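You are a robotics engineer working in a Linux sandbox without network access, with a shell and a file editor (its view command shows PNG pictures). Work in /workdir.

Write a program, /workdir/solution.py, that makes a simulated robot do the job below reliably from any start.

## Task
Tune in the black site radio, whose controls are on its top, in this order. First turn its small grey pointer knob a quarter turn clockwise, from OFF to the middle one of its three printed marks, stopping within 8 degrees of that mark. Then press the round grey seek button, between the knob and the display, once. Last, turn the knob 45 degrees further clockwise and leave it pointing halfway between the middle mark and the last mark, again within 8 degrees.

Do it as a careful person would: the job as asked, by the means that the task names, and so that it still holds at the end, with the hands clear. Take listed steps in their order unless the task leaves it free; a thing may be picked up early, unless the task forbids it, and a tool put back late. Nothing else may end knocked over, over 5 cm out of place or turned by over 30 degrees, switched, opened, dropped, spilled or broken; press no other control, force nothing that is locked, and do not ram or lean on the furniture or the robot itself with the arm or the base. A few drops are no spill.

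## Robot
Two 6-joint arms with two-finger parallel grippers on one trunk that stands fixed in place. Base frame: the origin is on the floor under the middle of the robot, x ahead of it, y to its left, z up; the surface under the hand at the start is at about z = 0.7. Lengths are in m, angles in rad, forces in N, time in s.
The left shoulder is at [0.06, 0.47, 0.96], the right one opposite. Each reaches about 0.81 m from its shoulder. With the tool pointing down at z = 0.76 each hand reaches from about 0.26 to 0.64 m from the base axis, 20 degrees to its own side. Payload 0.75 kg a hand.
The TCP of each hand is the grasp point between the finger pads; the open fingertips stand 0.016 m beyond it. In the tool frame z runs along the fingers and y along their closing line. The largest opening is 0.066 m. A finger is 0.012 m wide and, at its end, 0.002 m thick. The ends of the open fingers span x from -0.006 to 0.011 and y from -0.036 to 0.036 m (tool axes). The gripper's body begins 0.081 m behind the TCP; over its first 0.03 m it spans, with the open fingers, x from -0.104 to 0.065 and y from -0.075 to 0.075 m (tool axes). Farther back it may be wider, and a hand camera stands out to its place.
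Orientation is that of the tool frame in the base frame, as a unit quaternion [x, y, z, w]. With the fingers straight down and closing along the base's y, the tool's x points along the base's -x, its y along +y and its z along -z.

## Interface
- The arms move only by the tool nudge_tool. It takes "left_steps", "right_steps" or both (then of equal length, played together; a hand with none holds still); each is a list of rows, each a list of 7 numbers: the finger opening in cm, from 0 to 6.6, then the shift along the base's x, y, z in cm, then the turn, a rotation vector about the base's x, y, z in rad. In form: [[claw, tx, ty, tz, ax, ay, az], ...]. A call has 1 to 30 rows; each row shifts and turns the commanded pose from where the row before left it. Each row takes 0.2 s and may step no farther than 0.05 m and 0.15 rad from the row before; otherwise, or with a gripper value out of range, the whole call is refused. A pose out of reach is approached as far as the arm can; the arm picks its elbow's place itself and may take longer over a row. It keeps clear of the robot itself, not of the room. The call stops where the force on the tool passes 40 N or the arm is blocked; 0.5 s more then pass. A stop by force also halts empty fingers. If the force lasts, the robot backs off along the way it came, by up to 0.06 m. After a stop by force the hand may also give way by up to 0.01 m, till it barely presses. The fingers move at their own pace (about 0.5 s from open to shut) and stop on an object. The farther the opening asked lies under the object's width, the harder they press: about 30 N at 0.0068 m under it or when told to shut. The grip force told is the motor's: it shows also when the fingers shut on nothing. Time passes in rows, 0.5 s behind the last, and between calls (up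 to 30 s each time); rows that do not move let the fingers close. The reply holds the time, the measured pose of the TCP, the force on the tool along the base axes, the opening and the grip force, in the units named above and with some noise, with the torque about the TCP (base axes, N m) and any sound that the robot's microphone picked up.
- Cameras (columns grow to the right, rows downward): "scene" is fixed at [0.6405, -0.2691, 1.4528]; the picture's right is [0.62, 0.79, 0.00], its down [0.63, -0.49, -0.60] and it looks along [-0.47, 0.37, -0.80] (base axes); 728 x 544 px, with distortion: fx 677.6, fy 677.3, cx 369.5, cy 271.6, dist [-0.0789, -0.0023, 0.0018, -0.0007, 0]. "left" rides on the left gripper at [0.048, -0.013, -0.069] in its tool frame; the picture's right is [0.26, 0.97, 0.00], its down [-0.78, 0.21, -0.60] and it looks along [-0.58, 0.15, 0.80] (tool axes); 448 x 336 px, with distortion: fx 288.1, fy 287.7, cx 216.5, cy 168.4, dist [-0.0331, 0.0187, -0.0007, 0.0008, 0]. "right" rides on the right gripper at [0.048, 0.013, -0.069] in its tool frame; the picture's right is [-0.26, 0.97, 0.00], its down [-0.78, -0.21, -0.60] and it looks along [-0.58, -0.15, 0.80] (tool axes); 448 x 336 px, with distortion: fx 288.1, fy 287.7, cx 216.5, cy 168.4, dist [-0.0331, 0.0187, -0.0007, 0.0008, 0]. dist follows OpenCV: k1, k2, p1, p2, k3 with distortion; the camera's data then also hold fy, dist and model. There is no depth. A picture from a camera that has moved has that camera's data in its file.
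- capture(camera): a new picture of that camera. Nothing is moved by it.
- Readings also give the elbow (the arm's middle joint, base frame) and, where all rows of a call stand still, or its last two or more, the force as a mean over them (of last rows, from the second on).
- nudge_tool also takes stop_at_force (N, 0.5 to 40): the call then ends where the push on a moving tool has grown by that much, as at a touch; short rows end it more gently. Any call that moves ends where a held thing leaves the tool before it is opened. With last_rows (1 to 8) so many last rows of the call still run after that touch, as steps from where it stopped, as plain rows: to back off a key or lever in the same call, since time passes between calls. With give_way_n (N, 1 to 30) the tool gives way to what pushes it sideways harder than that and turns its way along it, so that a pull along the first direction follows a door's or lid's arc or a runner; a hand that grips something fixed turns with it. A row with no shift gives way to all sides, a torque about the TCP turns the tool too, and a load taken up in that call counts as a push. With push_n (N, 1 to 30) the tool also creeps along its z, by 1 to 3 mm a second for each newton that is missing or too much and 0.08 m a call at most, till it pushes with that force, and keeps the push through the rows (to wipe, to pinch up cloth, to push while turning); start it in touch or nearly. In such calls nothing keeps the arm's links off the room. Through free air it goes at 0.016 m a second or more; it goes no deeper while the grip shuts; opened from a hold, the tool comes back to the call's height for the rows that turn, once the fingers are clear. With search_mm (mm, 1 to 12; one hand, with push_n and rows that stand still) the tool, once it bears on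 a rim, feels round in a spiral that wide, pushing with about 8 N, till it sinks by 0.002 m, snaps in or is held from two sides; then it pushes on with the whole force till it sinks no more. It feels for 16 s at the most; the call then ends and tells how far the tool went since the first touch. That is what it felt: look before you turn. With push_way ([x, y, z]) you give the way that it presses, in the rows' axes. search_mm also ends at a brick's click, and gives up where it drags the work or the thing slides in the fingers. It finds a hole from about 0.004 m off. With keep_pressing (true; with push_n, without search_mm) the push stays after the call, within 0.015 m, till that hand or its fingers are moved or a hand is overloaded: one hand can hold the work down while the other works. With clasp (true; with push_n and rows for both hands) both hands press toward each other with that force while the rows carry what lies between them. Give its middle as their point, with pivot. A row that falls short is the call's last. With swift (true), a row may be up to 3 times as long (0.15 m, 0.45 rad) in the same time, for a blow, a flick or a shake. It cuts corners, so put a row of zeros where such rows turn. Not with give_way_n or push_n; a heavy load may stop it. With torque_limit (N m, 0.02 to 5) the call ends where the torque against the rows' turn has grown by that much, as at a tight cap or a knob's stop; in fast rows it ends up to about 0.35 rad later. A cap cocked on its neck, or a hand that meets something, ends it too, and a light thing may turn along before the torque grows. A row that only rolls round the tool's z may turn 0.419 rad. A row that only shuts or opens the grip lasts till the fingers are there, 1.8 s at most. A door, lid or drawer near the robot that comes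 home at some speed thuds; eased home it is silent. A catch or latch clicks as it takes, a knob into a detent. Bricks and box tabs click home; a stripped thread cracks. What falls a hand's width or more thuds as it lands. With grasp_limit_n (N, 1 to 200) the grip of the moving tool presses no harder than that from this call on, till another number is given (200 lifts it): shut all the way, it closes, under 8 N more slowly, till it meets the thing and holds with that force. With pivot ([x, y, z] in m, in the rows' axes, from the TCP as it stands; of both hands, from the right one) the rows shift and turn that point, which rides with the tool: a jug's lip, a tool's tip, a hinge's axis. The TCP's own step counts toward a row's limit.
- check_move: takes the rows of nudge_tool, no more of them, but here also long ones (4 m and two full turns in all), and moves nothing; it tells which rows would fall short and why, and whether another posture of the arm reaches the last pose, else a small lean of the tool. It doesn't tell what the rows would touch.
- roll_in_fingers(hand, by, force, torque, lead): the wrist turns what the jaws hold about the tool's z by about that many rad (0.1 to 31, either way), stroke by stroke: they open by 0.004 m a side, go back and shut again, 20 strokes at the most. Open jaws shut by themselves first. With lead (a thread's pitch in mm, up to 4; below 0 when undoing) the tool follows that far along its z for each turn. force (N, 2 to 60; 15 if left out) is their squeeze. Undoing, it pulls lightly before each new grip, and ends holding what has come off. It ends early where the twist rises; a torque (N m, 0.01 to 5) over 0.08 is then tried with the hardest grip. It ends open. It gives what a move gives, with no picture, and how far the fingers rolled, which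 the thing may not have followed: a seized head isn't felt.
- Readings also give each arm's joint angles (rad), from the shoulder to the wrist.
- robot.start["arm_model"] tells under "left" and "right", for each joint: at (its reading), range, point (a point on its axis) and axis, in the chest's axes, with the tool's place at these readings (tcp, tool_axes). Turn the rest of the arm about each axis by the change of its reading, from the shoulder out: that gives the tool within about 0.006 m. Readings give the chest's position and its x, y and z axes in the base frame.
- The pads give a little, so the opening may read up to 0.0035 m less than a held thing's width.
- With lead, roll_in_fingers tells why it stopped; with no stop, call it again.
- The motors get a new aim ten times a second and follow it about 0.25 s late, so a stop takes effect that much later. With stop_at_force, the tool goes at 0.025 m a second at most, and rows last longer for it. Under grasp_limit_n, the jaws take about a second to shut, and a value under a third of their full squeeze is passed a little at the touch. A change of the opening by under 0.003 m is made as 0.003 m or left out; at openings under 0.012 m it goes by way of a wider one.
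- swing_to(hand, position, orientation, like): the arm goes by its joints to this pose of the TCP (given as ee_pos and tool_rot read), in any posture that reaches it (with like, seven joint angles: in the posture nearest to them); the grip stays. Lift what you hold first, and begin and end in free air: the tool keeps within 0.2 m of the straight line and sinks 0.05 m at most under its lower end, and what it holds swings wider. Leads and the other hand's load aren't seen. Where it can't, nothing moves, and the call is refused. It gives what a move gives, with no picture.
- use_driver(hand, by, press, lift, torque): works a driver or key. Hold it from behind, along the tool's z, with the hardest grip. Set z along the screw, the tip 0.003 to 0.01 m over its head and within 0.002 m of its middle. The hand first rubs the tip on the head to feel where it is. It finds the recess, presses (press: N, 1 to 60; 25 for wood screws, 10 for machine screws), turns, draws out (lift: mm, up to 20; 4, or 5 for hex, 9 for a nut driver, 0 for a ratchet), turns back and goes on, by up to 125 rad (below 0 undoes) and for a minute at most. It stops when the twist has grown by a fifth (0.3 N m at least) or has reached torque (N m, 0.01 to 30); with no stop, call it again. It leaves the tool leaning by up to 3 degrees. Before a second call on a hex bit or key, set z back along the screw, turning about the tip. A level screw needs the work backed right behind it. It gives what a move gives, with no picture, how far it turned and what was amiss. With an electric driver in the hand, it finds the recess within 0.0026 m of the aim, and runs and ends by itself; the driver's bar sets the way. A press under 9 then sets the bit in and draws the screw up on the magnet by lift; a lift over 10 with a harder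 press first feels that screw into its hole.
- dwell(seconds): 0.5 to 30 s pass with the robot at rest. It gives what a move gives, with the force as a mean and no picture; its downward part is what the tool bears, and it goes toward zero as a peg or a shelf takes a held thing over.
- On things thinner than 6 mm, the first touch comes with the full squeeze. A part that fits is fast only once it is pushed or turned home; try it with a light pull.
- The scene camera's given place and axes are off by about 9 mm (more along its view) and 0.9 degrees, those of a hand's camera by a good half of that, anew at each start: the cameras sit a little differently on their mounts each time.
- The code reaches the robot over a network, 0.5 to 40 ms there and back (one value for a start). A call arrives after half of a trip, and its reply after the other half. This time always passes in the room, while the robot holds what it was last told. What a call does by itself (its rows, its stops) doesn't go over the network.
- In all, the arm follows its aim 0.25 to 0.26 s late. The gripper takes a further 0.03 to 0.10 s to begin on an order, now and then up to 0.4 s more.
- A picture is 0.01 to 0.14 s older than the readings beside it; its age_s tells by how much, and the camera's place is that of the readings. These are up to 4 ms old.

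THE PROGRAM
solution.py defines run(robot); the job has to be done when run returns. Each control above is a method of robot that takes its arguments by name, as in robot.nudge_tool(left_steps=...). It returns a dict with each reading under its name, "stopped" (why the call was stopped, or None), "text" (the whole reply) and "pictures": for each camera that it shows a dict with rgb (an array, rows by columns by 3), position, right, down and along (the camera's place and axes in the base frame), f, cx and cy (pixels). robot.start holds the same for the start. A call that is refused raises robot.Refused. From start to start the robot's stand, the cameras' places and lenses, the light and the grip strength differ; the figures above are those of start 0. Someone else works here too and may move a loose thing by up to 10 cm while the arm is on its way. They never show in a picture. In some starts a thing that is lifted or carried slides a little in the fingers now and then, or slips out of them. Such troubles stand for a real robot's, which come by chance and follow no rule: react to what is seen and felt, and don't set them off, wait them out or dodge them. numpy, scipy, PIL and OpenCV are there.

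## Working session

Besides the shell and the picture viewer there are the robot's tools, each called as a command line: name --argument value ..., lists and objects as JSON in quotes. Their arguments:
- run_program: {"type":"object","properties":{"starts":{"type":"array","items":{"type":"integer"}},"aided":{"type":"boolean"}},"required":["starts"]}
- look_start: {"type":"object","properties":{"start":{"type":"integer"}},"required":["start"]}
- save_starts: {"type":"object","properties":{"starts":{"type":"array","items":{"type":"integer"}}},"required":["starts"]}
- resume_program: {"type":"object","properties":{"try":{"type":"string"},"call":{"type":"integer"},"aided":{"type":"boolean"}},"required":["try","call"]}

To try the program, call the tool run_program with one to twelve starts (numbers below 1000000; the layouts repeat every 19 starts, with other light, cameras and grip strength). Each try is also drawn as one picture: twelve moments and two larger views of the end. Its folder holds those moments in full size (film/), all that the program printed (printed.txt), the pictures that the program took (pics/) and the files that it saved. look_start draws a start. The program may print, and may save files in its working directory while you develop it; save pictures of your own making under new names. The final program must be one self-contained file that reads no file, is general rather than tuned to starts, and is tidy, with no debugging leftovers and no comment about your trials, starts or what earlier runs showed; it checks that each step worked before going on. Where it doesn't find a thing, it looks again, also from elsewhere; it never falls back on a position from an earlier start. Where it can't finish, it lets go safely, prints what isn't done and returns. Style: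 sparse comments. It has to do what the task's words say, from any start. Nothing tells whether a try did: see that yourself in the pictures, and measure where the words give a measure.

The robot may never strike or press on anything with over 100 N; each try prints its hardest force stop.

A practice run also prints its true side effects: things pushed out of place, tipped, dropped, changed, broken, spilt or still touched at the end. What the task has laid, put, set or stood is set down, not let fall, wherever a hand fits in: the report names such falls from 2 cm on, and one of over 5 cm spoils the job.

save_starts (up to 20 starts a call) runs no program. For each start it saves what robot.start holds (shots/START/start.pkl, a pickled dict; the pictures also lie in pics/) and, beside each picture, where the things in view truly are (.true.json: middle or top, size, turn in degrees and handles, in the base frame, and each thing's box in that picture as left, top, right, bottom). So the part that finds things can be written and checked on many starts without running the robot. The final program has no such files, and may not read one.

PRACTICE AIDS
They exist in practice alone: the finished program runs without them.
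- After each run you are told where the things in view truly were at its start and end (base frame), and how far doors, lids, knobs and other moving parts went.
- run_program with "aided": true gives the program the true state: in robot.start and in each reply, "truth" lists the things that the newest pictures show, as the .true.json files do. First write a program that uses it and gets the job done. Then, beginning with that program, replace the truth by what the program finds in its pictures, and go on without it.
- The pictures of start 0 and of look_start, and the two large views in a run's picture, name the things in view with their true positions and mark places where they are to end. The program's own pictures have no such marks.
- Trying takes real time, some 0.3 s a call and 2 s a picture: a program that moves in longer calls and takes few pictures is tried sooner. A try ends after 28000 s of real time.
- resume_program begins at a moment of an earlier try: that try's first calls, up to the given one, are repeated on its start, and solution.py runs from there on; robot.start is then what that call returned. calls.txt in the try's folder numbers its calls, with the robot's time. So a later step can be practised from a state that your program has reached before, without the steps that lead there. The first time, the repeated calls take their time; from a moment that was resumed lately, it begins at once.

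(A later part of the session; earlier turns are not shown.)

```bash
cd /workdir; ls; ls dev runs; wc -l dev/*.py; cat dev/core.py
```

```text
dev
pics
runs
shots
solution.py
start0
dev:
a1.py
a2.py
a3.py
a4.py
core.py
draw.py
fing.pkl
fing.py
harness.py
job0.py
mont.py
pm.pkl
pm.py
t1.py
t2.py
t3.py
util.py

runs:
002_start2
003_start2
004_start2
   16 dev/a1.py
   25 dev/a2.py
   25 dev/a3.py
   12 dev/a4.py
  440 dev/core.py
   17 dev/draw.py
   76 dev/fing.py
   46 dev/harness.py
   86 dev/job0.py
    8 dev/mont.py
   83 dev/pm.py
   10 dev/t1.py
   13 dev/t2.py
   12 dev/t3.py
   51 dev/util.py
  920 total
"""Tune the site radio: knob to LOW, one press of SEEK, knob on to halfway between LOW and LOUD.

The arms' readings are too rough for this, so all aiming is done in the hand cameras: the open
fingers tell where a camera sits on its hand, the print on the radio's top where the radio is.
Poses are 4 x 4 matrices; lengths are in m and angles in degrees unless a comment says otherwise.
"""
from collections import namedtuple

import cv2
import numpy as np
from scipy.optimize import least_squares, minimize
from scipy.spatial.transform import Rotation

MM = 1e-3

# The panel's frame: origin under the knob, x to the right as the print reads, y toward OFF, z up.
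PANEL_HEIGHT = 0.77
KNOB_GRIP = np.array([0, 0, 21]) * MM
BUTTON_TOP = np.array([-90, 0, 9]) * MM
DISPLAY_MIDDLE = np.array([-175, 0, 0]) * MM
MIDDLE_MARK, FINAL_ANGLE = 90, 135

STROKES = {
    "O": [[(.3, 0), (.7, 0), (1, .17), (1, .83), (.7, 1), (.3, 1), (0, .83), (0, .17), (.3, 0)]],
    "F": [[(0, 0), (0, 1), (1, 1)], [(0, .52), (.8, .52)]],
    "L": [[(0, 1), (0, 0), (1, 0)]],
    "W": [[(0, 1), (.24, 0), (.5, 1), (.76, 0), (1, 1)]],
    "U": [[(0, 1), (0, .17), (.3, 0), (.7, 0), (1, .17), (1, 1)]],
    "D": [[(0, 0), (0, 1), (.65, 1), (1, .83), (1, .17), (.65, 0), (0, 0)]],
    "S": [[(0, .15), (.5, 0), (1, .25), (0, .75), (.5, 1), (1, .85)]],
    "E": [[(1, 0), (0, 0), (0, 1), (1, 1)], [(0, .5), (.9, .5)]],
    "K": [[(0, 0), (0, 1)], [(1, 1), (.1, .5), (1, 0)]],
    "I": [[(0, 0), (0, 1)]],
}

# Per joint, shoulder to wrist: N m / rad, N m, and rad that the arm hangs below its aim.
STIFFNESS = np.array([200, 170, 170, 50, 80, 20])
FRICTION = np.array([0.5, 3.2, 1.5, 0.12, 0.38, 0.06])
SAG = np.array([0, 0.012, 0.008, 0, 0.003, 0])
EASY_REACH = 0.575
OPEN = 0.066
# In the tool's frame.
PADS = np.array([0, 0, 9]) * MM
TIPS = np.array([3.4, 0, 16]) * MM
# A finger's outline as its camera sees it, with y counted outward from the pad.
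FINGER_EDGES = np.array([[(8.3, 3.3, 15), (16.0, 16.4, -20)],
                         [(6.7, 0.1, 16), (0.0, 0.1, 16)],
                         [(-1.7, 0.2, 15), (-13.5, 3.2, -20)]]) * MM


class Trouble(Exception):
    """A step did not work out."""


def pose(shift=(0, 0, 0), turn=(0, 0, 0)):
    matrix = np.eye(4)
    matrix[:3, :3] = Rotation.from_rotvec(turn, degrees=True).as_matrix()
    matrix[:3, 3] = shift
    return matrix


def spin(angle):
    return pose(turn=(0, 0, angle))


def carry(frame, points):
    return np.asarray(points) @ frame[:3, :3].T + frame[:3, 3]


def unit(vector):
    return vector / np.linalg.norm(vector, axis=-1, keepdims=True)


def step_between(a, b):
    """Shift and rotation vector (rad) from pose a to pose b."""
    return np.r_[b[:3, 3] - a[:3, 3], Rotation.from_matrix(b[:3, :3] @ a[:3, :3].T).as_rotvec()]


def grid(low, high, pixel, z):
    x, y = np.meshgrid(*(np.arange(a, b + pixel / 2, pixel) for a, b in zip(low, high)))
    return np.dstack([x, y, np.full_like(x, z)])


def standardised(values, floor=0.0):
    values = values - values.mean()
    return values / np.sqrt((values ** 2).sum() + values.size * floor ** 2)


class Print:
    """Light lettering on a level face, from its letters' sides and its foot and head, in mm."""

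    def __init__(self, text, sides, foot, head, z=0.0, pen=0.4, margin=(1.2, 2.0)):
        self.layout = text, sides, foot, head
        self.z, self.pen, self.margin = z * MM, pen * MM, np.array(margin) * MM
        lines = []
        for letter, left, right in zip(text, sides[::2], sides[1::2]):
            for stroke in STROKES[letter]:
                points = np.array(stroke) * (right - left, head - foot) + (left, foot)
                lines += zip(points, points[1:])
        self.lines = np.array(lines) * MM
        self.low = self.lines.min(axis=(0, 1)) - self.margin
        self.high = self.lines.max(axis=(0, 1)) + self.margin
        self.middle = np.r_[(self.low + self.high) / 2, self.z]

    def letters(self):
        text, sides, foot, head = self.layout
        return [Print(c, sides[2 * i:2 * i + 2], foot, head) for i, c in enumerate(text)]

    def draw(self, pixel, blur):
        points = grid(self.low, self.high, pixel, self.z)
        start, along = self.lines[:, 0], self.lines[:, 1] - self.lines[:, 0]
        offset = points[:, :, None, :2] - start
        share = np.clip((offset * along).sum(-1) / (along ** 2).sum(-1), 0, 1)
        gap = np.linalg.norm(offset - share[..., None] * along, axis=-1).min(-1)
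        ink = np.exp(-0.5 * (gap / np.hypot(self.pen, blur)) ** 2)
        return points, standardised(ink).astype(np.float32)


MARKS = [
    Print("OFF", (-6.0, -2.2, -0.3, 2.2, 3.9, 6.3), 24.4, 31.9),
    Print("LOW", (20.5, 22.9, 24.9, 28.6, 30.4, 36.7), -3.8, 3.7),
    Print("LOUD", (-9.0, -6.7, -4.8, -1.2, 0.5, 4.1, 6.2, 9.5), -31.6, -24.3),
]
SEEK = Print("SEEK", (-96.1, -93.5, -92.7, -90.6, -89.5, -87.4, -86.0, -83.9), -1.3, 1.3,
             z=9, pen=0.2, margin=(1.8, 2.0))
POINTER = Print("I", (0, 0), 4.4, 13.6, z=28, pen=0.9, margin=(3.0, 2.0))
DISPLAY_OFF = Print("OFF", (-210, -188, -178, -164, -155, -140), -11.5, 11.5, pen=2.4, margin=(7, 5))
LETTERS = [letter for mark in MARKS for letter in mark.letters()]


class View:
    """A picture with its camera."""

    def __init__(self, picture):
        self.picture = picture
        axes = np.array([picture[k] for k in ("right", "down", "along")]).T
        self.camera = pose(picture["position"], Rotation.from_matrix(axes).as_rotvec(degrees=True))
        self.grey = np.log(picture["rgb"].astype(np.float32).mean(axis=2) + 30)

    def pixels(self, seen):
        """Pixels of points given in the camera's axes; those far outside its view get (-99, -99)."""
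        p = self.picture
        k1, k2, p1, p2, k3 = p.get("dist", np.zeros(5))
        depth = np.maximum(seen[..., 2], 1e-4)
        x, y = seen[..., 0] / depth, seen[..., 1] / depth
        r2 = x * x + y * y
        gain = 1 + r2 * (k1 + r2 * (k2 + r2 * k3))
        u = p["cx"] + p["f"] * (x * gain + 2 * p1 * x * y + p2 * (r2 + 2 * x * x))
        v = p["cy"] + p.get("fy", p["f"]) * (y * gain + 2 * p2 * x * y + p1 * (r2 + 2 * y * y))
        return np.where((r2 < 2)[..., None], np.stack([u, v], -1), -99)

    def project(self, frame, points):
        return self.pixels(carry(np.linalg.inv(self.camera) @ frame, points))

    def shows(self, frame, points):
        pixels = self.project(frame, points)
        return bool(np.all((pixels > 0) & (pixels < np.array(self.grey.shape[::-1]) - 1)))

    def sample(self, frame, points):
        return lookup(self.grey, self.project(frame, points))

    def footprint(self, frame, point):
        """The size of a pixel at a point."""
        return np.linalg.norm(carry(frame, point) - self.camera[:3, 3]) / self.picture["f"]


def lookup(image, pixels):
    return cv2.remap(image, pixels.astype(np.float32), None, cv2.INTER_LINEAR,
                     borderMode=cv2.BORDER_REPLICATE)


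# ---------------------------------------------------------------- finding the radio in a picture

Match = namedtuple("Match", "score frame turn spots")
Sight = namedtuple("Sight", "panel angle")


def search(view, guess, prints, span, turns, pixel, slack=0.0):
    """The best match of the prints within span of a guess; each may be off its place by slack."""
    pad, give = round(span / pixel), round(slack / pixel)
    patterns = []
    for item in prints:
        points, ink = item.draw(pixel, 0.8 * max(pixel, view.footprint(guess, item.middle)))
        low, high = points[0, 0, :2] - pad * pixel, points[-1, -1, :2] + pad * pixel
        patterns.append((grid(low, high, pixel, item.z), ink))
    best = None
    for turn in turns:
        frame = guess @ spin(turn)
        maps = [likeness(view.sample(frame, points), ink) for points, ink in patterns]
        total = sum(cv2.dilate(np.maximum(m, 0) ** 2, np.ones((2 * give + 1,) * 2)) for m in maps)
        if best is None or total.max() > best[0]:
            best = total.max(), turn, frame, maps, np.unravel_index(total.argmax(), total.shape)
    score, turn, frame, maps, (row, column) = best
    spots = {}
    for item, scores in zip(prints, maps):
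        top, left = max(row - give, 0), max(column - give, 0)
        _, peak, _, (x, y) = cv2.minMaxLoc(scores[top:row + give + 1, left:column + give + 1])
        if peak > 0.55:
            shift = np.array([left + x - pad, top + y - pad, 0]) * pixel
            spots[item] = view.project(frame, item.middle + shift)
    return Match(score, frame @ pose(np.array([column - pad, row - pad, 0]) * pixel), turn, spots)


def likeness(image, ink):
    """Normalised correlation, damped where the image has little contrast."""
    rows, columns = np.array(image.shape) - ink.shape + 1
    mean, square = (cv2.blur(m, ink.shape[::-1], anchor=(0, 0))[:rows, :columns]
                    for m in (image, image * image))
    spread = np.sqrt(ink.size * (square - mean * mean + 0.05 ** 2))
    return cv2.matchTemplate(image, ink, cv2.TM_CCORR) / spread


def find_display(view):
    """Score and rough pose of the panel, from the OFF on its display, anywhere in reach."""
    middle = pose((0.5, 0, PANEL_HEIGHT))
    word = pose(-DISPLAY_MIDDLE)
    matches = [(search(view, middle @ spin(turn) @ word, [DISPLAY_OFF], 0.5, [0], 2 * MM))
               for turn in range(0, 360, 8)]
    match = max(matches, key=lambda m: m.score)
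    return np.sqrt(match.score), match.frame


def sight_panel(view, guess, span):
    """The panel's pose as this view shows it and the pointer's angle, or None."""
    far = span > 20 * MM
    match = search(view, guess, MARKS + [SEEK], span, range(-15, 16, 3) if far else [0],
                   pixel=(0.7 if far else 0.4) * MM, slack=3 * MM)
    if len(match.spots) < (3 if far else 1):
        return None
    centre = match.frame if far else guess
    doubt = np.array([15, 15, 15, 4, 4, 4] if far else [4, 4, 4, 1.5, 1.5, 2])

    def placed(x):
        return centre @ pose(x[:3] * MM, x[3:6])

    def spot_errors(x):
        errors = [view.project(placed(x), item.middle) - spot for item, spot in match.spots.items()]
        return np.r_[np.ravel(errors), x / doubt]

    def polish(x, prints, blur):
        drawn = []
        for item in prints:
            points, ink = item.draw(0.35 * MM, max(blur, 0.8 * view.footprint(placed(x), item.middle)))
            drawn.append((item, points, ink))

        def errors(x, parts):
            frame = placed(x)
            turned = frame @ spin(-x[6])
            return [standardised(view.sample(turned if item is POINTER else frame, points), 0.02) - ink
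                    for item, points, ink in parts]

        clear = [part for part, error in zip(drawn, errors(x, drawn))
                 if (error ** 2).sum() < 0.8 and view.shows(placed(x), part[0].middle)]
        fit = least_squares(
            lambda x: np.concatenate([e.ravel() / 0.12 for e in errors(x + 10 - 10, clear)] + [x[:6] / doubt]),
            x, jac=lambda x: slopes(lambda x: np.concatenate([e.ravel() / 0.12 for e in errors(x, clear)] + [x[:6] / doubt]), x), max_nfev=12)
        return fit.x, [part[0] for part in clear]

    x = np.r_[least_squares(spot_errors, np.zeros(6), loss="soft_l1").x, 0]
    x, clear = polish(x, LETTERS + [SEEK], 0.7 * MM)
    pointer = search(view, placed(x), [POINTER], 2.5 * MM, range(-210, 31, 4), 0.4 * MM)
    if not pointer.spots:
        return Sight(placed(x), None) if clear else None
    x[6] = -pointer.turn
    x, clear = polish(x, LETTERS + [SEEK, POINTER], 0.9 * MM)
    x, clear = polish(x, LETTERS + [SEEK, POINTER], 0.5 * MM)
    DEBUG.update(clear=clear, x=x, match=match, pointer=pointer)
    if not clear:
        return None
    readable = POINTER in clear and len(clear) >= 5
    return Sight(placed(x), x[6] if readable else None)


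def slopes(function, x, step=0.1):
    return np.array([function(x + d) - function(x - d) for d in step * np.eye(len(x))]).T / (2 * step)


DEBUG = {}


# ---------------------------------------------------------------- the arms

def fit_mount(views, mount):
    """The camera's true pose on its hand, from the outline of the open fingers, and the fit's score."""
    edges = np.concatenate([(FINGER_EDGES + (0, OPEN / 2, 0)) * (1, side, 1) for side in (1, -1)])
    outlines = [np.linspace(a, b, round(np.linalg.norm(b - a) / (2 * MM)) + 3) for a, b in edges]
    lens = views[0]
    normals = [unit(np.diff(lens.pixels(carry(np.linalg.inv(mount), e)), axis=0))[0, ::-1] * (1, -1)
               for e in edges]

    def edge_maps(blur):
        maps = np.zeros((len(edges),) + lens.grey.shape, np.float32)
        for view in views:
            image = np.log(cv2.GaussianBlur(view.picture["rgb"].astype(np.float32), (0, 0), blur) + 8)
            dv, du = np.gradient(image, axis=(0, 1))
            for total, (a, b) in zip(maps, normals):
                total += np.tanh(np.linalg.norm(a * du + b * dv, axis=2) * blur / 0.1) / len(views)
        return maps

    def scores(maps, shifts, turn=(0, 0, 0)):
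        axes = (pose(turn=turn) @ mount)[:3, :3]
        places = mount[:3, 3] + shifts[:, None] * MM
        return np.mean([lookup(m, lens.pixels((points - places) @ axes)).mean(axis=1)
                        for m, points in zip(maps, outlines)], axis=0)

    steps = np.arange(-15, 15.1, 1.0)
    shifts = np.stack(np.meshgrid(steps, steps, steps), -1).reshape(-1, 3)
    rough = shifts[np.argsort(-scores(edge_maps(2.0), shifts))[:40:5]]
    sharp = edge_maps(1.0)

    def cost(x):
        return 0.01 * (x[3:] ** 2).sum() / 0.4 ** 2 - scores(sharp, x[None, :3], x[3:])[0]

    corners = np.vstack([np.zeros(6), np.diag([0.7, 0.7, 0.7, 0.2, 0.2, 0.2])])
    fits = [minimize(cost, np.zeros(6), method="Nelder-Mead",
                     options={"initial_simplex": np.r_[shift, 0, 0, 0] + corners, "maxfev": 300})
            for shift in rough]
    best = min(fits, key=lambda fit: fit.fun)
    true = pose(turn=best.x[3:]) @ mount
    true[:3, 3] = mount[:3, 3] + best.x[:3] * MM
    DEBUG.update(mount=best.x)
    return true, -best.fun


class Arm:
    """One arm, moved along lines in joint space so that each joint's friction can be allowed for."""

    JOINTS = [0, 1, 3, 4, 5, 6]

    def __init__(self, robot, side):
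        self.robot, self.side, self.reading = robot, side, robot.start
        model = robot.start["arm_model"][side]
        chest = np.eye(4)
        chest[:3, :3] = np.array(robot.start["chest axes"]).T
        chest[:3, 3] = robot.start["chest position"]
        self.home, self.limits, points, axes = (np.array(model[k])[self.JOINTS]
                                                for k in ("at", "range", "point", "axis"))
        self.points, self.axes = carry(chest, points), unit(axes @ chest[:3, :3].T)
        tool_turn = Rotation.from_matrix(np.array(model["tool_axes"]).T).as_rotvec(degrees=True)
        self.home_tool = chest @ pose(model["tcp"], tool_turn)
        self.shoulder = self.points[1]
        self.hand_length = np.linalg.norm(self.home_tool[:3, 3] - self.points[4])
        self.roll_sign = np.sign(self.axes[5] @ self.home_tool[:3, 2])
        self.opening = OPEN
        first = View(robot.start["pictures"][side])
        self.open_views = [first]
        self.given_mount = np.linalg.inv(self.home_tool) @ first.camera
        self.mount = None

    def read(self, name):
        return np.array(self.reading[f"{self.side}_{name}"])

    @property
    def joints(self):
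        return self.read("joint angles")[self.JOINTS]

    @property
    def tool(self):
        return self.forward(self.joints)[0]

    def forward(self, joints):
        """The tool's pose, and each joint's point and axis."""
        moved, points, axes = np.eye(4), [], []
        for point, axis, angle in zip(self.points, self.axes, np.degrees(joints - self.home)):
            points.append(carry(moved, point))
            axes.append(moved[:3, :3] @ axis)
            moved = moved @ pose(point, axis * angle) @ pose(-point)
        return moved @ self.home_tool, np.array(points), np.array(axes)

    def solve(self, goal):
        def miss(five):
            tool = self.forward(np.r_[five, 0])[0]
            return np.r_[tool[:3, 3] - goal[:3, 3], 0.2 * (tool[:3, 2] - goal[:3, 2])]

        fit = least_squares(miss, self.joints[:5])
        rest = np.linalg.inv(self.forward(np.r_[fit.x, 0])[0]) @ goal
        joints = np.r_[fit.x, self.roll_sign * np.arctan2(rest[1, 0], rest[0, 0])]
        if np.abs(fit.fun).max() > MM or np.any(np.diff(np.c_[self.limits[:, 0], joints, self.limits[:, 1]]) < 0):
            raise Trouble(f"the {self.side} arm cannot reach {goal[:3, 3].round(2)}")
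        return joints

    def leaning(self, frame, tool_point):
        """The tool's pose with tool_point at the frame's origin and its fingers down the frame's z,
        the camera on the side of the frame's y, and leaning as much as its reach demands."""
        outward = unit((frame[:3, 3] - self.shoulder) * (1, 1, 0))
        upright = frame @ pose(turn=180 * unit(np.array([1, 1, 0])))
        for lean in np.arange(0, 35, 0.25):
            goal = pose(turn=lean * np.cross(outward, (0, 0, 1))) @ upright
            goal[:3, 3] = frame[:3, 3] - goal[:3, :3] @ tool_point
            if np.linalg.norm(carry(goal, (0, 0, -self.hand_length)) - self.shoulder) < EASY_REACH:
                return goal
        raise Trouble(f"{frame[:3, 3].round(2)} is too far for the {self.side} arm")

    def give(self):
        """How far each joint is held off its aim by friction and load, in rad."""
        _, points, axes = self.forward(self.joints)
        torques = (np.cross(points[4] - points, self.read("force")) + self.read("torque")) * axes
        return torques.sum(axis=1) / STIFFNESS

    def send(self, steps, **options):
        rows = [[float(v) for v in (100 * self.opening, *(100 * s[:3]), *s[3:])] for s in steps]
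        for first in range(0, len(rows), 30):
            self.reading = self.robot.nudge_tool(**{f"{self.side}_steps": rows[first:first + 30]}, **options)
            if self.reading["stopped"]:
                raise Trouble(f"the {self.side} arm was stopped: {self.reading['stopped']}")

    def move_joints(self, goal, stride=20 * MM):
        """The first row takes up each joint's friction in the way it has to go; the rest ease it there."""
        start, travel = self.joints - SAG, goal - self.joints
        lead = np.tanh(travel / 0.002) * FRICTION / STIFFNESS
        whole = step_between(self.tool, self.forward(goal)[0])
        count = 2 + int(max(np.linalg.norm(whole[:3]) / stride, np.abs(travel).max() / 0.08))
        shares = np.sin(np.linspace(0, np.pi / 2, count + 1)) ** 2
        aims = [start - self.give()] + [start + lead + share * travel for share in shares]
        poses = [self.forward(aim)[0] for aim in aims]
        self.send([step_between(a, b) for a, b in zip(poses, poses[1:])] + [np.zeros(6)] * 3)

    def move(self, frame, tool_point=TIPS, stride=20 * MM):
        self.move_joints(self.solve(self.leaning(frame, tool_point)), stride)

    def roll(self, angle):
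        """Turn about the fingers' direction: clockwise as seen from behind the hand."""
        self.move_joints(self.joints + np.r_[np.zeros(5), self.roll_sign * np.radians(angle)])

    def set_fingers(self, opening, **options):
        self.opening = opening
        self.send([np.zeros(6)] * 4, **options)

    def snap(self):
        view = View(self.robot.capture(camera=self.side)["pictures"][self.side])
        if self.mount is None and self.opening == OPEN:
            self.open_views.append(view)
        return view

    def calibrated(self, view):
        if self.mount is None:
            self.mount, score = fit_mount(self.open_views, self.given_mount)
            print(self.side, "mount", DEBUG["mount"].round(2), round(score, 2))
        view.camera = view.camera @ np.linalg.inv(self.given_mount) @ self.mount
        return view
```

```bash
cd /workdir; cat dev/job0.py dev/harness.py dev/util.py dev/draw.py dev/mont.py
```

```text
def run(robot):
    R, L = Arm(robot, "right"), Arm(robot, "left")
    score, panel = max((find_display(View(p)) for p in robot.start["pictures"].values()), key=lambda f: f[0])
    S = {"panel": panel}

    def at(point, angle):
        return S["panel"] @ pose(np.array(point) * MM) @ spin(-angle)

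    def look(arm, span=12 * MM):
        v = arm.calibrated(arm.snap())
        s = sight_panel(v, S["panel"], span)
        if s is None:
            print("no sight")
            return
        print("sight", (step_between(S["panel"], s.panel)[:3] * 1e3).round(1), s.angle and round(s.angle, 1), "".join(c.layout[0] for c in DEBUG["clear"]),
              "pads", (carry(np.linalg.inv(s.panel) @ arm.tool, PADS) * 1e3).round(1), "tips", (carry(np.linalg.inv(s.panel) @ arm.tool, TIPS) * 1e3).round(1))
        S["panel"] = s.panel
        return s.angle

    L.move(pose((0.32, 0.27, 0.95), (0, 0, 90)))
    L.snap()
    R.move(pose((0.33, -0.22, 0.92), (0, 0, 90)))
    R.snap()
    R.move(pose((0.33, -0.22, 0.92), (0, 0, 180)))
    R.snap()
    R.move(at((60, -30, 90), 90))
    look(R, 0.1)
    R.move(at((0, 0, 65), 0), PADS)
    look(R, 0.04)
    for i in range(3):
        R.move(at((0, 0, 21), 0), PADS, 8 * MM)
        a = look(R)
    R.set_fingers(0, grasp_limit_n=15)
    print("width", R.read("width"), R.read("finger_force"), R.read("force"))
    a = look(R)
    R.roll(45)
    look(R)
    R.roll(44)
    look(R)
    R.set_fingers(OPEN)
    look(R)
    R.move(at((0, 0, 65), 90), PADS)
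    look(R)
    R.move(at((60, -30, 90), 90))
    look(R, 0.04)
    RP = S["panel"]
    R.move(pose((0.33, -0.25, 0.92), (0, 0, 180)))
    L.move(pose((0.33, 0.27, 0.92), (0, 0, 0)))
    L.snap()
    L.move(at((-215, -30, 90), 270))
    look(L, 0.06)
    L.move(at((-90, 0, 60), 270))
    look(L, 0.04)
    for i in range(2):
        L.move(at((-90, 0, 25), 270), stride=8 * MM)
        look(L)
    L.set_fingers(0)
    look(L)
    for z in (9, 4, -2, -10):
        L.move(at((-90, 0, z), 270), stride=4 * MM)
        L.calibrated(L.snap())
        print("tips", (carry(np.linalg.inv(S["panel"]) @ L.tool, TIPS) * 1e3).round(1), [t.get("now") for t in L.reading.get("truth", [])])
    L.move(at((-90, 0, 60), 270))
    L.set_fingers(OPEN)
    L.move(at((-215, -30, 90), 270))
    look(L, 0.04)
    L.move(pose((0.33, 0.27, 0.92), (0, 0, 0)))
    S["panel"] = RP
    R.move(at((60, -30, 90), 90))
    look(R, 0.04)
    R.move(at((0, 0, 65), 90), PADS)
    look(R, 0.04)
    for i in range(2):
        R.move(at((0, 0, 21), 90), PADS, 8 * MM)
        a = look(R)
    R.set_fingers(0, grasp_limit_n=15)
    R.roll(135 - (a or 90))
    look(R)
    R.set_fingers(OPEN)
    look(R)
    R.move(at((0, 0, 55), 135), PADS)
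    look(R)
    R.move(at((60, -30, 90), 90))
    look(R, 0.04)


import pickle as _pickle
_run = run


class _Spy:
    def __init__(self, robot):
        self._r, self.start, self.Refused = robot, robot.start, robot.Refused
        self.log = [("start", {}, robot.start)]

    def __getattr__(self, name):
        def call(**kw):
            r = getattr(self._r, name)(**kw)
            self.log.append((name, kw, r))
            extra = [l for l in r["text"].split("\n") if not l.startswith(("left", "right", "chest", "time", "taken"))]
            if extra:
                print("   >>", len(self.log) - 1, extra)
            return r
        return call


_move_joints = Arm.move_joints
_MOVES = []


def _logged(self, goal, *a, **k):
    q0, g0 = self.joints, self.give()
    try:
        _move_joints(self, goal, *a, **k)
    finally:
        e = step_between(self.forward(goal)[0], self.tool)
        _MOVES.append((self.side, q0, g0 * STIFFNESS, goal, self.joints, self.give() * STIFFNESS))
        print(f"   {self.side[0]} t={self.reading['time']} err", (e[:3] * 1e3).round(1), np.degrees(e[3:]).round(1), "F", self.read("force"))


Arm.move_joints = _logged


def run(robot):
    np.set_printoptions(suppress=True, linewidth=200)
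    spy = _Spy(robot)
    try:
        _run(spy)
    finally:
        _pickle.dump((spy.log, _MOVES), open("log.pkl", "wb"))
import numpy as np, cv2, json, pickle
def cam_R(p): 
    R=np.array([p['right'],p['down'],p['along']],float).T
    u,_,v=np.linalg.svd(R); return u@v
def K(p): return np.array([[p['f'],0,p['cx']],[0,p.get('fy',p['f']),p['cy']],[0,0,1.]])
def ray(p,uv):
    n=cv2.undistortPoints(np.array(uv,float).reshape(-1,1,2),K(p),np.array(p['dist'],float)).reshape(-1,2)
    d=np.c_[n,np.ones(len(n))]@cam_R(p).T
    return d/np.linalg.norm(d,axis=1,keepdims=True)
def proj(p,X):
    Xc=(np.array(X,float).reshape(-1,3)-p['position'])@cam_R(p)
    return cv2.projectPoints(Xc,np.zeros(3),np.zeros(3),K(p),np.array(p['dist'],float))[0].reshape(-1,2)
def load(s): 
    d=pickle.load(open(f'/workdir/shots/{s}/start.pkl','rb')); return d
def truth(s):
    o={}
    for c in ['scene','left','right']:
        for t in json.load(open(f'/workdir/shots/{s}/pics/000_{c}.true.json'))['things']: o[t['name']]=t
    return o
from scipy.spatial.transform import Rotation as Rot
class Arm:
    def __init__(s,st,h):
        m=st['arm_model'][h]; idx=[0,1,3,4,5,6]; s.idx=idx
        C=np.array(st['chest axes']).T; c=np.array(st['chest position'])
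        s.at=np.array(m['at'])[idx]; s.pt=np.array(m['point'])[idx]@C.T+c; s.ax=np.array(m['axis'])[idx]@C.T
        s.ax/=np.linalg.norm(s.ax,axis=1,keepdims=True)
        s.tcp=C@m['tcp']+c; s.R=Rot.from_matrix(C@np.array(m['tool_axes']).T).as_matrix()
    def fk(s,q):
        R=np.eye(3);t=np.zeros(3);P=[];A=[]
        for i in range(6):
            P.append(R@s.pt[i]+t);A.append(R@s.ax[i])
            r=Rot.from_rotvec(s.ax[i]*(q[i]-s.at[i])).as_matrix()
            t=t+R@(s.pt[i]-r@s.pt[i]);R=R@r
        p=R@s.tcp+t
        J=np.vstack([np.cross(A,p-np.array(P)).T,np.array(A).T])
        return p,R@s.R,J
    def ik(s,p,R,q):
        q=np.array(q,float)
        for _ in range(50):
            p0,R0,J=s.fk(q);e=np.r_[p-p0,Rot.from_matrix(R@R0.T).as_rotvec()]
            dq=np.linalg.solve(J.T@J+1e-6*np.eye(6),J.T@e);q+=dq*min(1,.2/(np.abs(dq).max()+1e-12))
        return q
def toolcam(d,h,p=None):
    p=dict(p or d['pictures'][h]);R=Rot.from_quat(d[h+'_tool_rot']).as_matrix()
    p['position']=R.T@(p['position']-np.array(d[h+'_ee_pos']))
    for k in('right','down','along'): p[k]=R.T@p[k]
    return p
def fproj(p,Xc):
    x=Xc[...,0]/Xc[...,2];y=Xc[...,1]/Xc[...,2];k1,k2,p1,p2,k3=p['dist'];r2=x*x+y*y
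    f=1+r2*(k1+r2*(k2+r2*k3))
    return np.stack([p['f']*(x*f+2*p1*x*y+p2*(r2+2*x*x))+p['cx'],p['fy']*(y*f+p1*(r2+2*y*y)+2*p2*x*y)+p['cy']],-1)
import cv2,numpy as np
import core
def overlay(view,sight,text='',scale=1):
    im=(255*(view.picture['rgb'][...,::-1]/255.)**.8).astype(np.uint8).copy()
    im=cv2.resize(im,None,fx=scale,fy=scale,interpolation=cv2.INTER_CUBIC)
    if sight:
        for it in core.MARKS+[core.SEEK,core.POINTER]:
            if it is core.POINTER and sight.angle is None: continue
            f=sight.panel@core.spin(-sight.angle) if it is core.POINTER else sight.panel
            for l in it.lines:
                uv=(view.project(f,np.c_[l,[it.z]*2])+.5)*scale-.5
                if (uv>-90).all(): cv2.line(im,tuple((uv[0]*16).astype(int)),tuple((uv[1]*16).astype(int)),(0,0,255),1,cv2.LINE_AA,4)
    cv2.putText(im,text,(2,im.shape[0]-6),0,.45,(0,255,255),1)
    return im
def sheet(ims,cols,out='/tmp/m.png'):
    ims=list(ims)+[ims[0]*0]*(-len(ims)%cols)
    cv2.imwrite(out,np.vstack([np.hstack(ims[i:i+cols]) for i in range(0,len(ims),cols)]))
import sys,glob
from PIL import Image,ImageDraw
out=sys.argv[1];cols=int(sys.argv[2]);fs=sys.argv[3:]
W=Image.new('RGB',(448*cols,336*((len(fs)+cols-1)//cols)))
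for i,f in enumerate(fs):
    im=Image.open(f).convert('RGB').resize((448,336));ImageDraw.Draw(im).text((2,2),'/'.join(f.split('/')[-3::2]),fill=(255,255,0))
    W.paste(im,(448*(i%cols),336*(i//cols)))
W.save(out)
```

```bash
cd /workdir; cat runs/004_start2/printed.txt; ls runs/004_start2 runs/004_start2/pics; cat runs/004_start2/calls.txt | head -80
```

```text
   l t=6.1 err [-0.6  0.5  2.3] [-0.1 -0.1  0.1] F [11.1 -8.7  2.9]
   r t=9.3 err [ 0.4 -2.2 -0.3] [-0.2  0.4  0.1] F [12.2 11.1 -0.6]
   r t=14.9 err [ 1.4  0.3 -0.1] [ 0.3 -0.3 -0. ] F [ 7.2  6.7 -0.5]
   r t=18.2 err [-0.6  0.1 -3.4] [-0.1  0.3  0.3] F [-15.1 -15.5  -1.4]
right mount [-9.02  0.91  0.15 -0.1  -0.11  0.12] 0.83
sight [28.3 18.3  0.8] 3.1 FFLOWLOUDSEEKI pads [ 67.3 -66.4  94.6] tips [ 70.4 -67.5  87.6]
   r t=25.6 err [-1.2 -0.7 -5.9] [-0.2 -0.2 -0. ] F [-12.6 -14.5   2. ]
sight [ 5.6 -2.8 -0.7] -0.4 OLOWLOUDSEEKI pads [-3.3 -7.3 60.1] tips [-4.1 -2.7 53.8]
   r t=28.5 err [-0.1 -0.8 -3.4] [-0.   0.   0.4] F [-14.8 -15.1   3.9]
sight [-3.2 -0.4 -0.5] 1.4 OFFLOWUDI pads [ 1.   3.  17.8] tips [ 0.   7.4 11.5]
   r t=30.5 err [ 2.1 -1.9  1.6] [-0.2 -0.  -0.2] F [ -8.7 -10.4  -2.7]
sight [0.1 0.3 0.2] None OFFLOWUD pads [ 2.9  1.5 22.1] tips [ 2.1  6.  15.8]
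   r t=32.5 err [-0.7  0.4 -1.1] [-0.1  0.1 -0.3] F [11.1 11.7  0.3]
sight [0.2 0.4 0.2] None OFFLOUD pads [ 0.1 -1.1 19.7] tips [-0.8  3.4 13.4]
width 0.0122 13.0 [-11.3 -13.2   0.2]
sight [-0.2  0.1  0.3] None OFFWUSEEK pads [ 0.5 -2.3 18. ] tips [-0.2  2.3 11.8]
   r t=41.0 err [-0.3 -0.3 -0.4] [-0.4 -0.4 -0.4] F [ 5.1  4.7 -0.1]
sight [-0.2 -0.4  0.1] 48.6 OFFLOWI pads [ 0.1 -2.  17.6] tips [ 1.9  1.5 10.9]
   >> 21 ['heard: click']
   r t=44.7 err [-0.8 -1.   0.5] [-0.3  0.4 -0.3] F [-13.  -11.9  -0.2]
sight [-1.7 -1.2  0. ] None FFLOUDSEEK pads [ 0.6 -1.  18. ] tips [ 3.2  0.1 10.8]
sight [ 0.4  0.1 -0.2] 91.4 OFFLOLOUDSEEKI pads [-0.2 -0.4 18.5] tips [ 2.4  0.7 11.2]
   r t=49.0 err [ 1.4 -2.3 -4.3] [-0.9  0.4 -0.3] F [ 1.1  0.5 -7.6]
sight [ 2.4 -1.8  0.9] 92.3 OFFLOUDSEEKI pads [ 0.6 -1.7 59.8] tips [ 3.2 -0.6 52.6]
   r t=51.6 err [-1.6 -1.5 -3.9] [-0.2  0.7  0.2] F [19.5 20.2 -2.3]
sight [-2.7  1.7 -2.1] 90.8 OFFLOWLOUDSEEKI pads [ 58.7 -29.8  95.7] tips [ 62.2 -29.9  88.7]
   r t=56.1 err [0.5 1.2 6.8] [ 0.2 -0.5 -0.3] F [11.2 10.2 -1.2]
   l t=61.6 err [ 0.6  1.5 -3.4] [0.2 0.5 0.2] F [-2.8  0.9  3.2]
   l t=65.0 err [-0.6 -0.6 -5.9] [ 0.1  0.3 -0.1] F [-12.6  11.2   1. ]
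left mount [  6.27  -5.85 -12.69   0.05  -0.02   0.01] 0.84
sight [-14.1  -6.1   1.3] 90.8 OFFLOUDSEEKI pads [-212.7  -53.7   82.5] tips [-216.   -53.9   75.4]
   l t=69.3 err [-1.8  3.4 -7.9] [1.  0.6 0.3] F [-11.1  12.    1.6]
sight [ 7.7  3.2 -0.5] 90.5 OFFLOUDSEEKI pads [-87.4 -10.6  59.6] tips [-90.1  -9.9  52.3]
   l t=71.8 err [-2.4  1.7 -6. ] [ 0.6  1.  -0.4] F [-18.   15.7   3. ]
sight [0.2 0.4 0. ] 90.6 OFFLOUDSEEKI pads [-88.7  -3.7  26.3] tips [-91.4  -2.9  19. ]
   l t=73.8 err [-0.2  1.  -5.3] [ 0.5 -0.1 -0. ] F [ 6.5 -5.6 -6.5]
sight [-0.   0.2  0.1] 90.5 OFFLOUDSEEKI pads [-88.3  -1.2  26.7] tips [-91.   -0.3  19.4]
no sight
   l t=78.2 err [-0.6  0.8 -1.4] [-0.1 -0.  -0.1] F [-12.5  12.2   4.5]
tips [-90.7  -0.7   7.6] [90.2, 0.0006, None]
   >> 44 ['heard: click']
   l t=79.9 err [0.1 0.  2.6] [-0.2 -0.2 -0.2] F [-12.2  11.4   4.6]
tips [-90.    0.1   6.6] [90.1, 0.0029, None]
   l t=82.1 err [ 3.  -2.1  6.8] [-0.3 -0.4  0.4] F [-22.3  21.9   9.2]
tips [-88.1   3.2   4.7] [90.1, 0.004, None]
   l t=84.5 err [ 4.7 -3.4 15. ] [-1.1 -1.4  0.3] F [ 11.2 -11.3  15.5]
tips [-86.8   5.3   5. ] [90.1, 0.004, None]
   l t=84.5 err [  5.5  -3.4 -55. ] [-0.1 -0.3  0.3] F [ 11.2 -11.3  15.5]
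Traceback (most recent call last):
  File "solution.py", line 570, in run
    _run(spy)
    ~~~~^^^^^
  File "solution.py", line 505, in run
    L.move(at((-90, 0, 60), 270))
    ~~~~~~^^^^^^^^^^^^^^^^^^^^^^^
  File "solution.py", line 419, in move
    self.move_joints(self.solve(self.leaning(frame, tool_point)), stride)
    ~~~~~~~~~~~~~~~~^^^^^^^^^^^^^^^^^^^^^^^^^^^^^^^^^^^^^^^^^^^^^^^^^^^^^
  File "solution.py", line 556, in _logged
    _move_joints(self, goal, *a, **k)
    ~~~~~~~~~~~~^^^^^^^^^^^^^^^^^^^^^
  File "solution.py", line 416, in move_joints
    self.send([step_between(a, b) for a, b in zip(poses, poses[1:])] + [np.zeros(6)] * 3)
    ~~~~~~~~~^^^^^^^^^^^^^^^^^^^^^^^^^^^^^^^^^^^^^^^^^^^^^^^^^^^^^^^^^^^^^^^^^^^^^^^^^^^^
  File "solution.py", line 403, in send
    self.reading = self.robot.nudge_tool(**{f"{self.side}_steps": rows[first:first + 30]}, **options)
                   ~~~~~~~~~~~~~~~~~~~~~^^^^^^^^^^^^^^^^^^^^^^^^^^^^^^^^^^^^^^^^^^^^^^^^^^^^^^^^^^^^^
  File "solution.py", line 540, in call
    r = getattr(self._r, name)(**kw)
Refused: row 1 steps farther than a row can; nothing moved
runs/004_start2:
calls.txt
film
film.png
log.pkl
pics
printed.txt
solution.py

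runs/004_start2/pics:
000_left.json
000_left.png
000_right.json
000_right.png
000_scene.json
000_scene.png
003_left.json
003_left.png
005_right.json
005_right.png
008_right.json
008_right.png
010_right.json
010_right.png
013_right.json
013_right.png
015_right.json
015_right.png
017_right.json
017_right.png
020_right.json
020_right.png
022_right.json
022_right.png
025_right.json
025_right.png
027_right.json
027_right.png
030_right.json
030_right.png
032_right.json
032_right.png
034_right.json
034_right.png
039_left.json
039_left.png
041_left.json
041_left.png
044_left.json
044_left.png
046_left.json
046_left.png
048_left.json
048_left.png
051_left.json
051_left.png
053_left.json
053_left.png
055_left.json
055_left.png
058_left.json
058_left.png
060_left.json
060_left.png
1 6.1 s nudge_tool
2 6.2 s capture
3 9.3 s nudge_tool
4 9.3 s capture
5 14.9 s nudge_tool
6 14.9 s capture
7 18.2 s nudge_tool
8 18.3 s capture
9 25.6 s nudge_tool
10 25.6 s capture
11 28.5 s nudge_tool
12 28.5 s capture
13 30.5 s nudge_tool
14 30.5 s capture
15 32.5 s nudge_tool
16 32.5 s capture
17 37.2 s nudge_tool
18 37.2 s capture
19 41.0 s nudge_tool
20 41.0 s capture
21 44.7 s nudge_tool
22 44.8 s capture
23 46.6 s nudge_tool
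24 46.7 s capture
25 49.0 s nudge_tool
26 49.1 s capture
27 51.6 s nudge_tool
28 51.6 s capture
29 56.1 s nudge_tool
30 61.6 s nudge_tool
31 61.6 s capture
32 65.0 s nudge_tool
33 65.0 s capture
34 69.3 s nudge_tool
35 69.3 s capture
36 71.8 s nudge_tool
37 71.9 s capture
38 73.8 s nudge_tool
39 73.8 s capture
40 75.8 s nudge_tool
41 75.8 s capture
42 78.2 s nudge_tool
43 78.2 s capture
44 79.9 s nudge_tool
45 80.0 s capture
46 82.1 s nudge_tool
47 82.1 s capture
48 84.5 s nudge_tool
49 84.5 s capture
```

```bash
cd /workdir; python dev/mont.py /tmp/a.png 4 $(ls runs/004_start2/pics/0{10,13,15,17,20,22,25,27,30,32,34}_right.png); python dev/mont.py /tmp/b.png 4 $(ls runs/004_start2/pics/0{39,41,44,46,48,51,53,55,58,60}_left.png)
```

```text
(no output)
```

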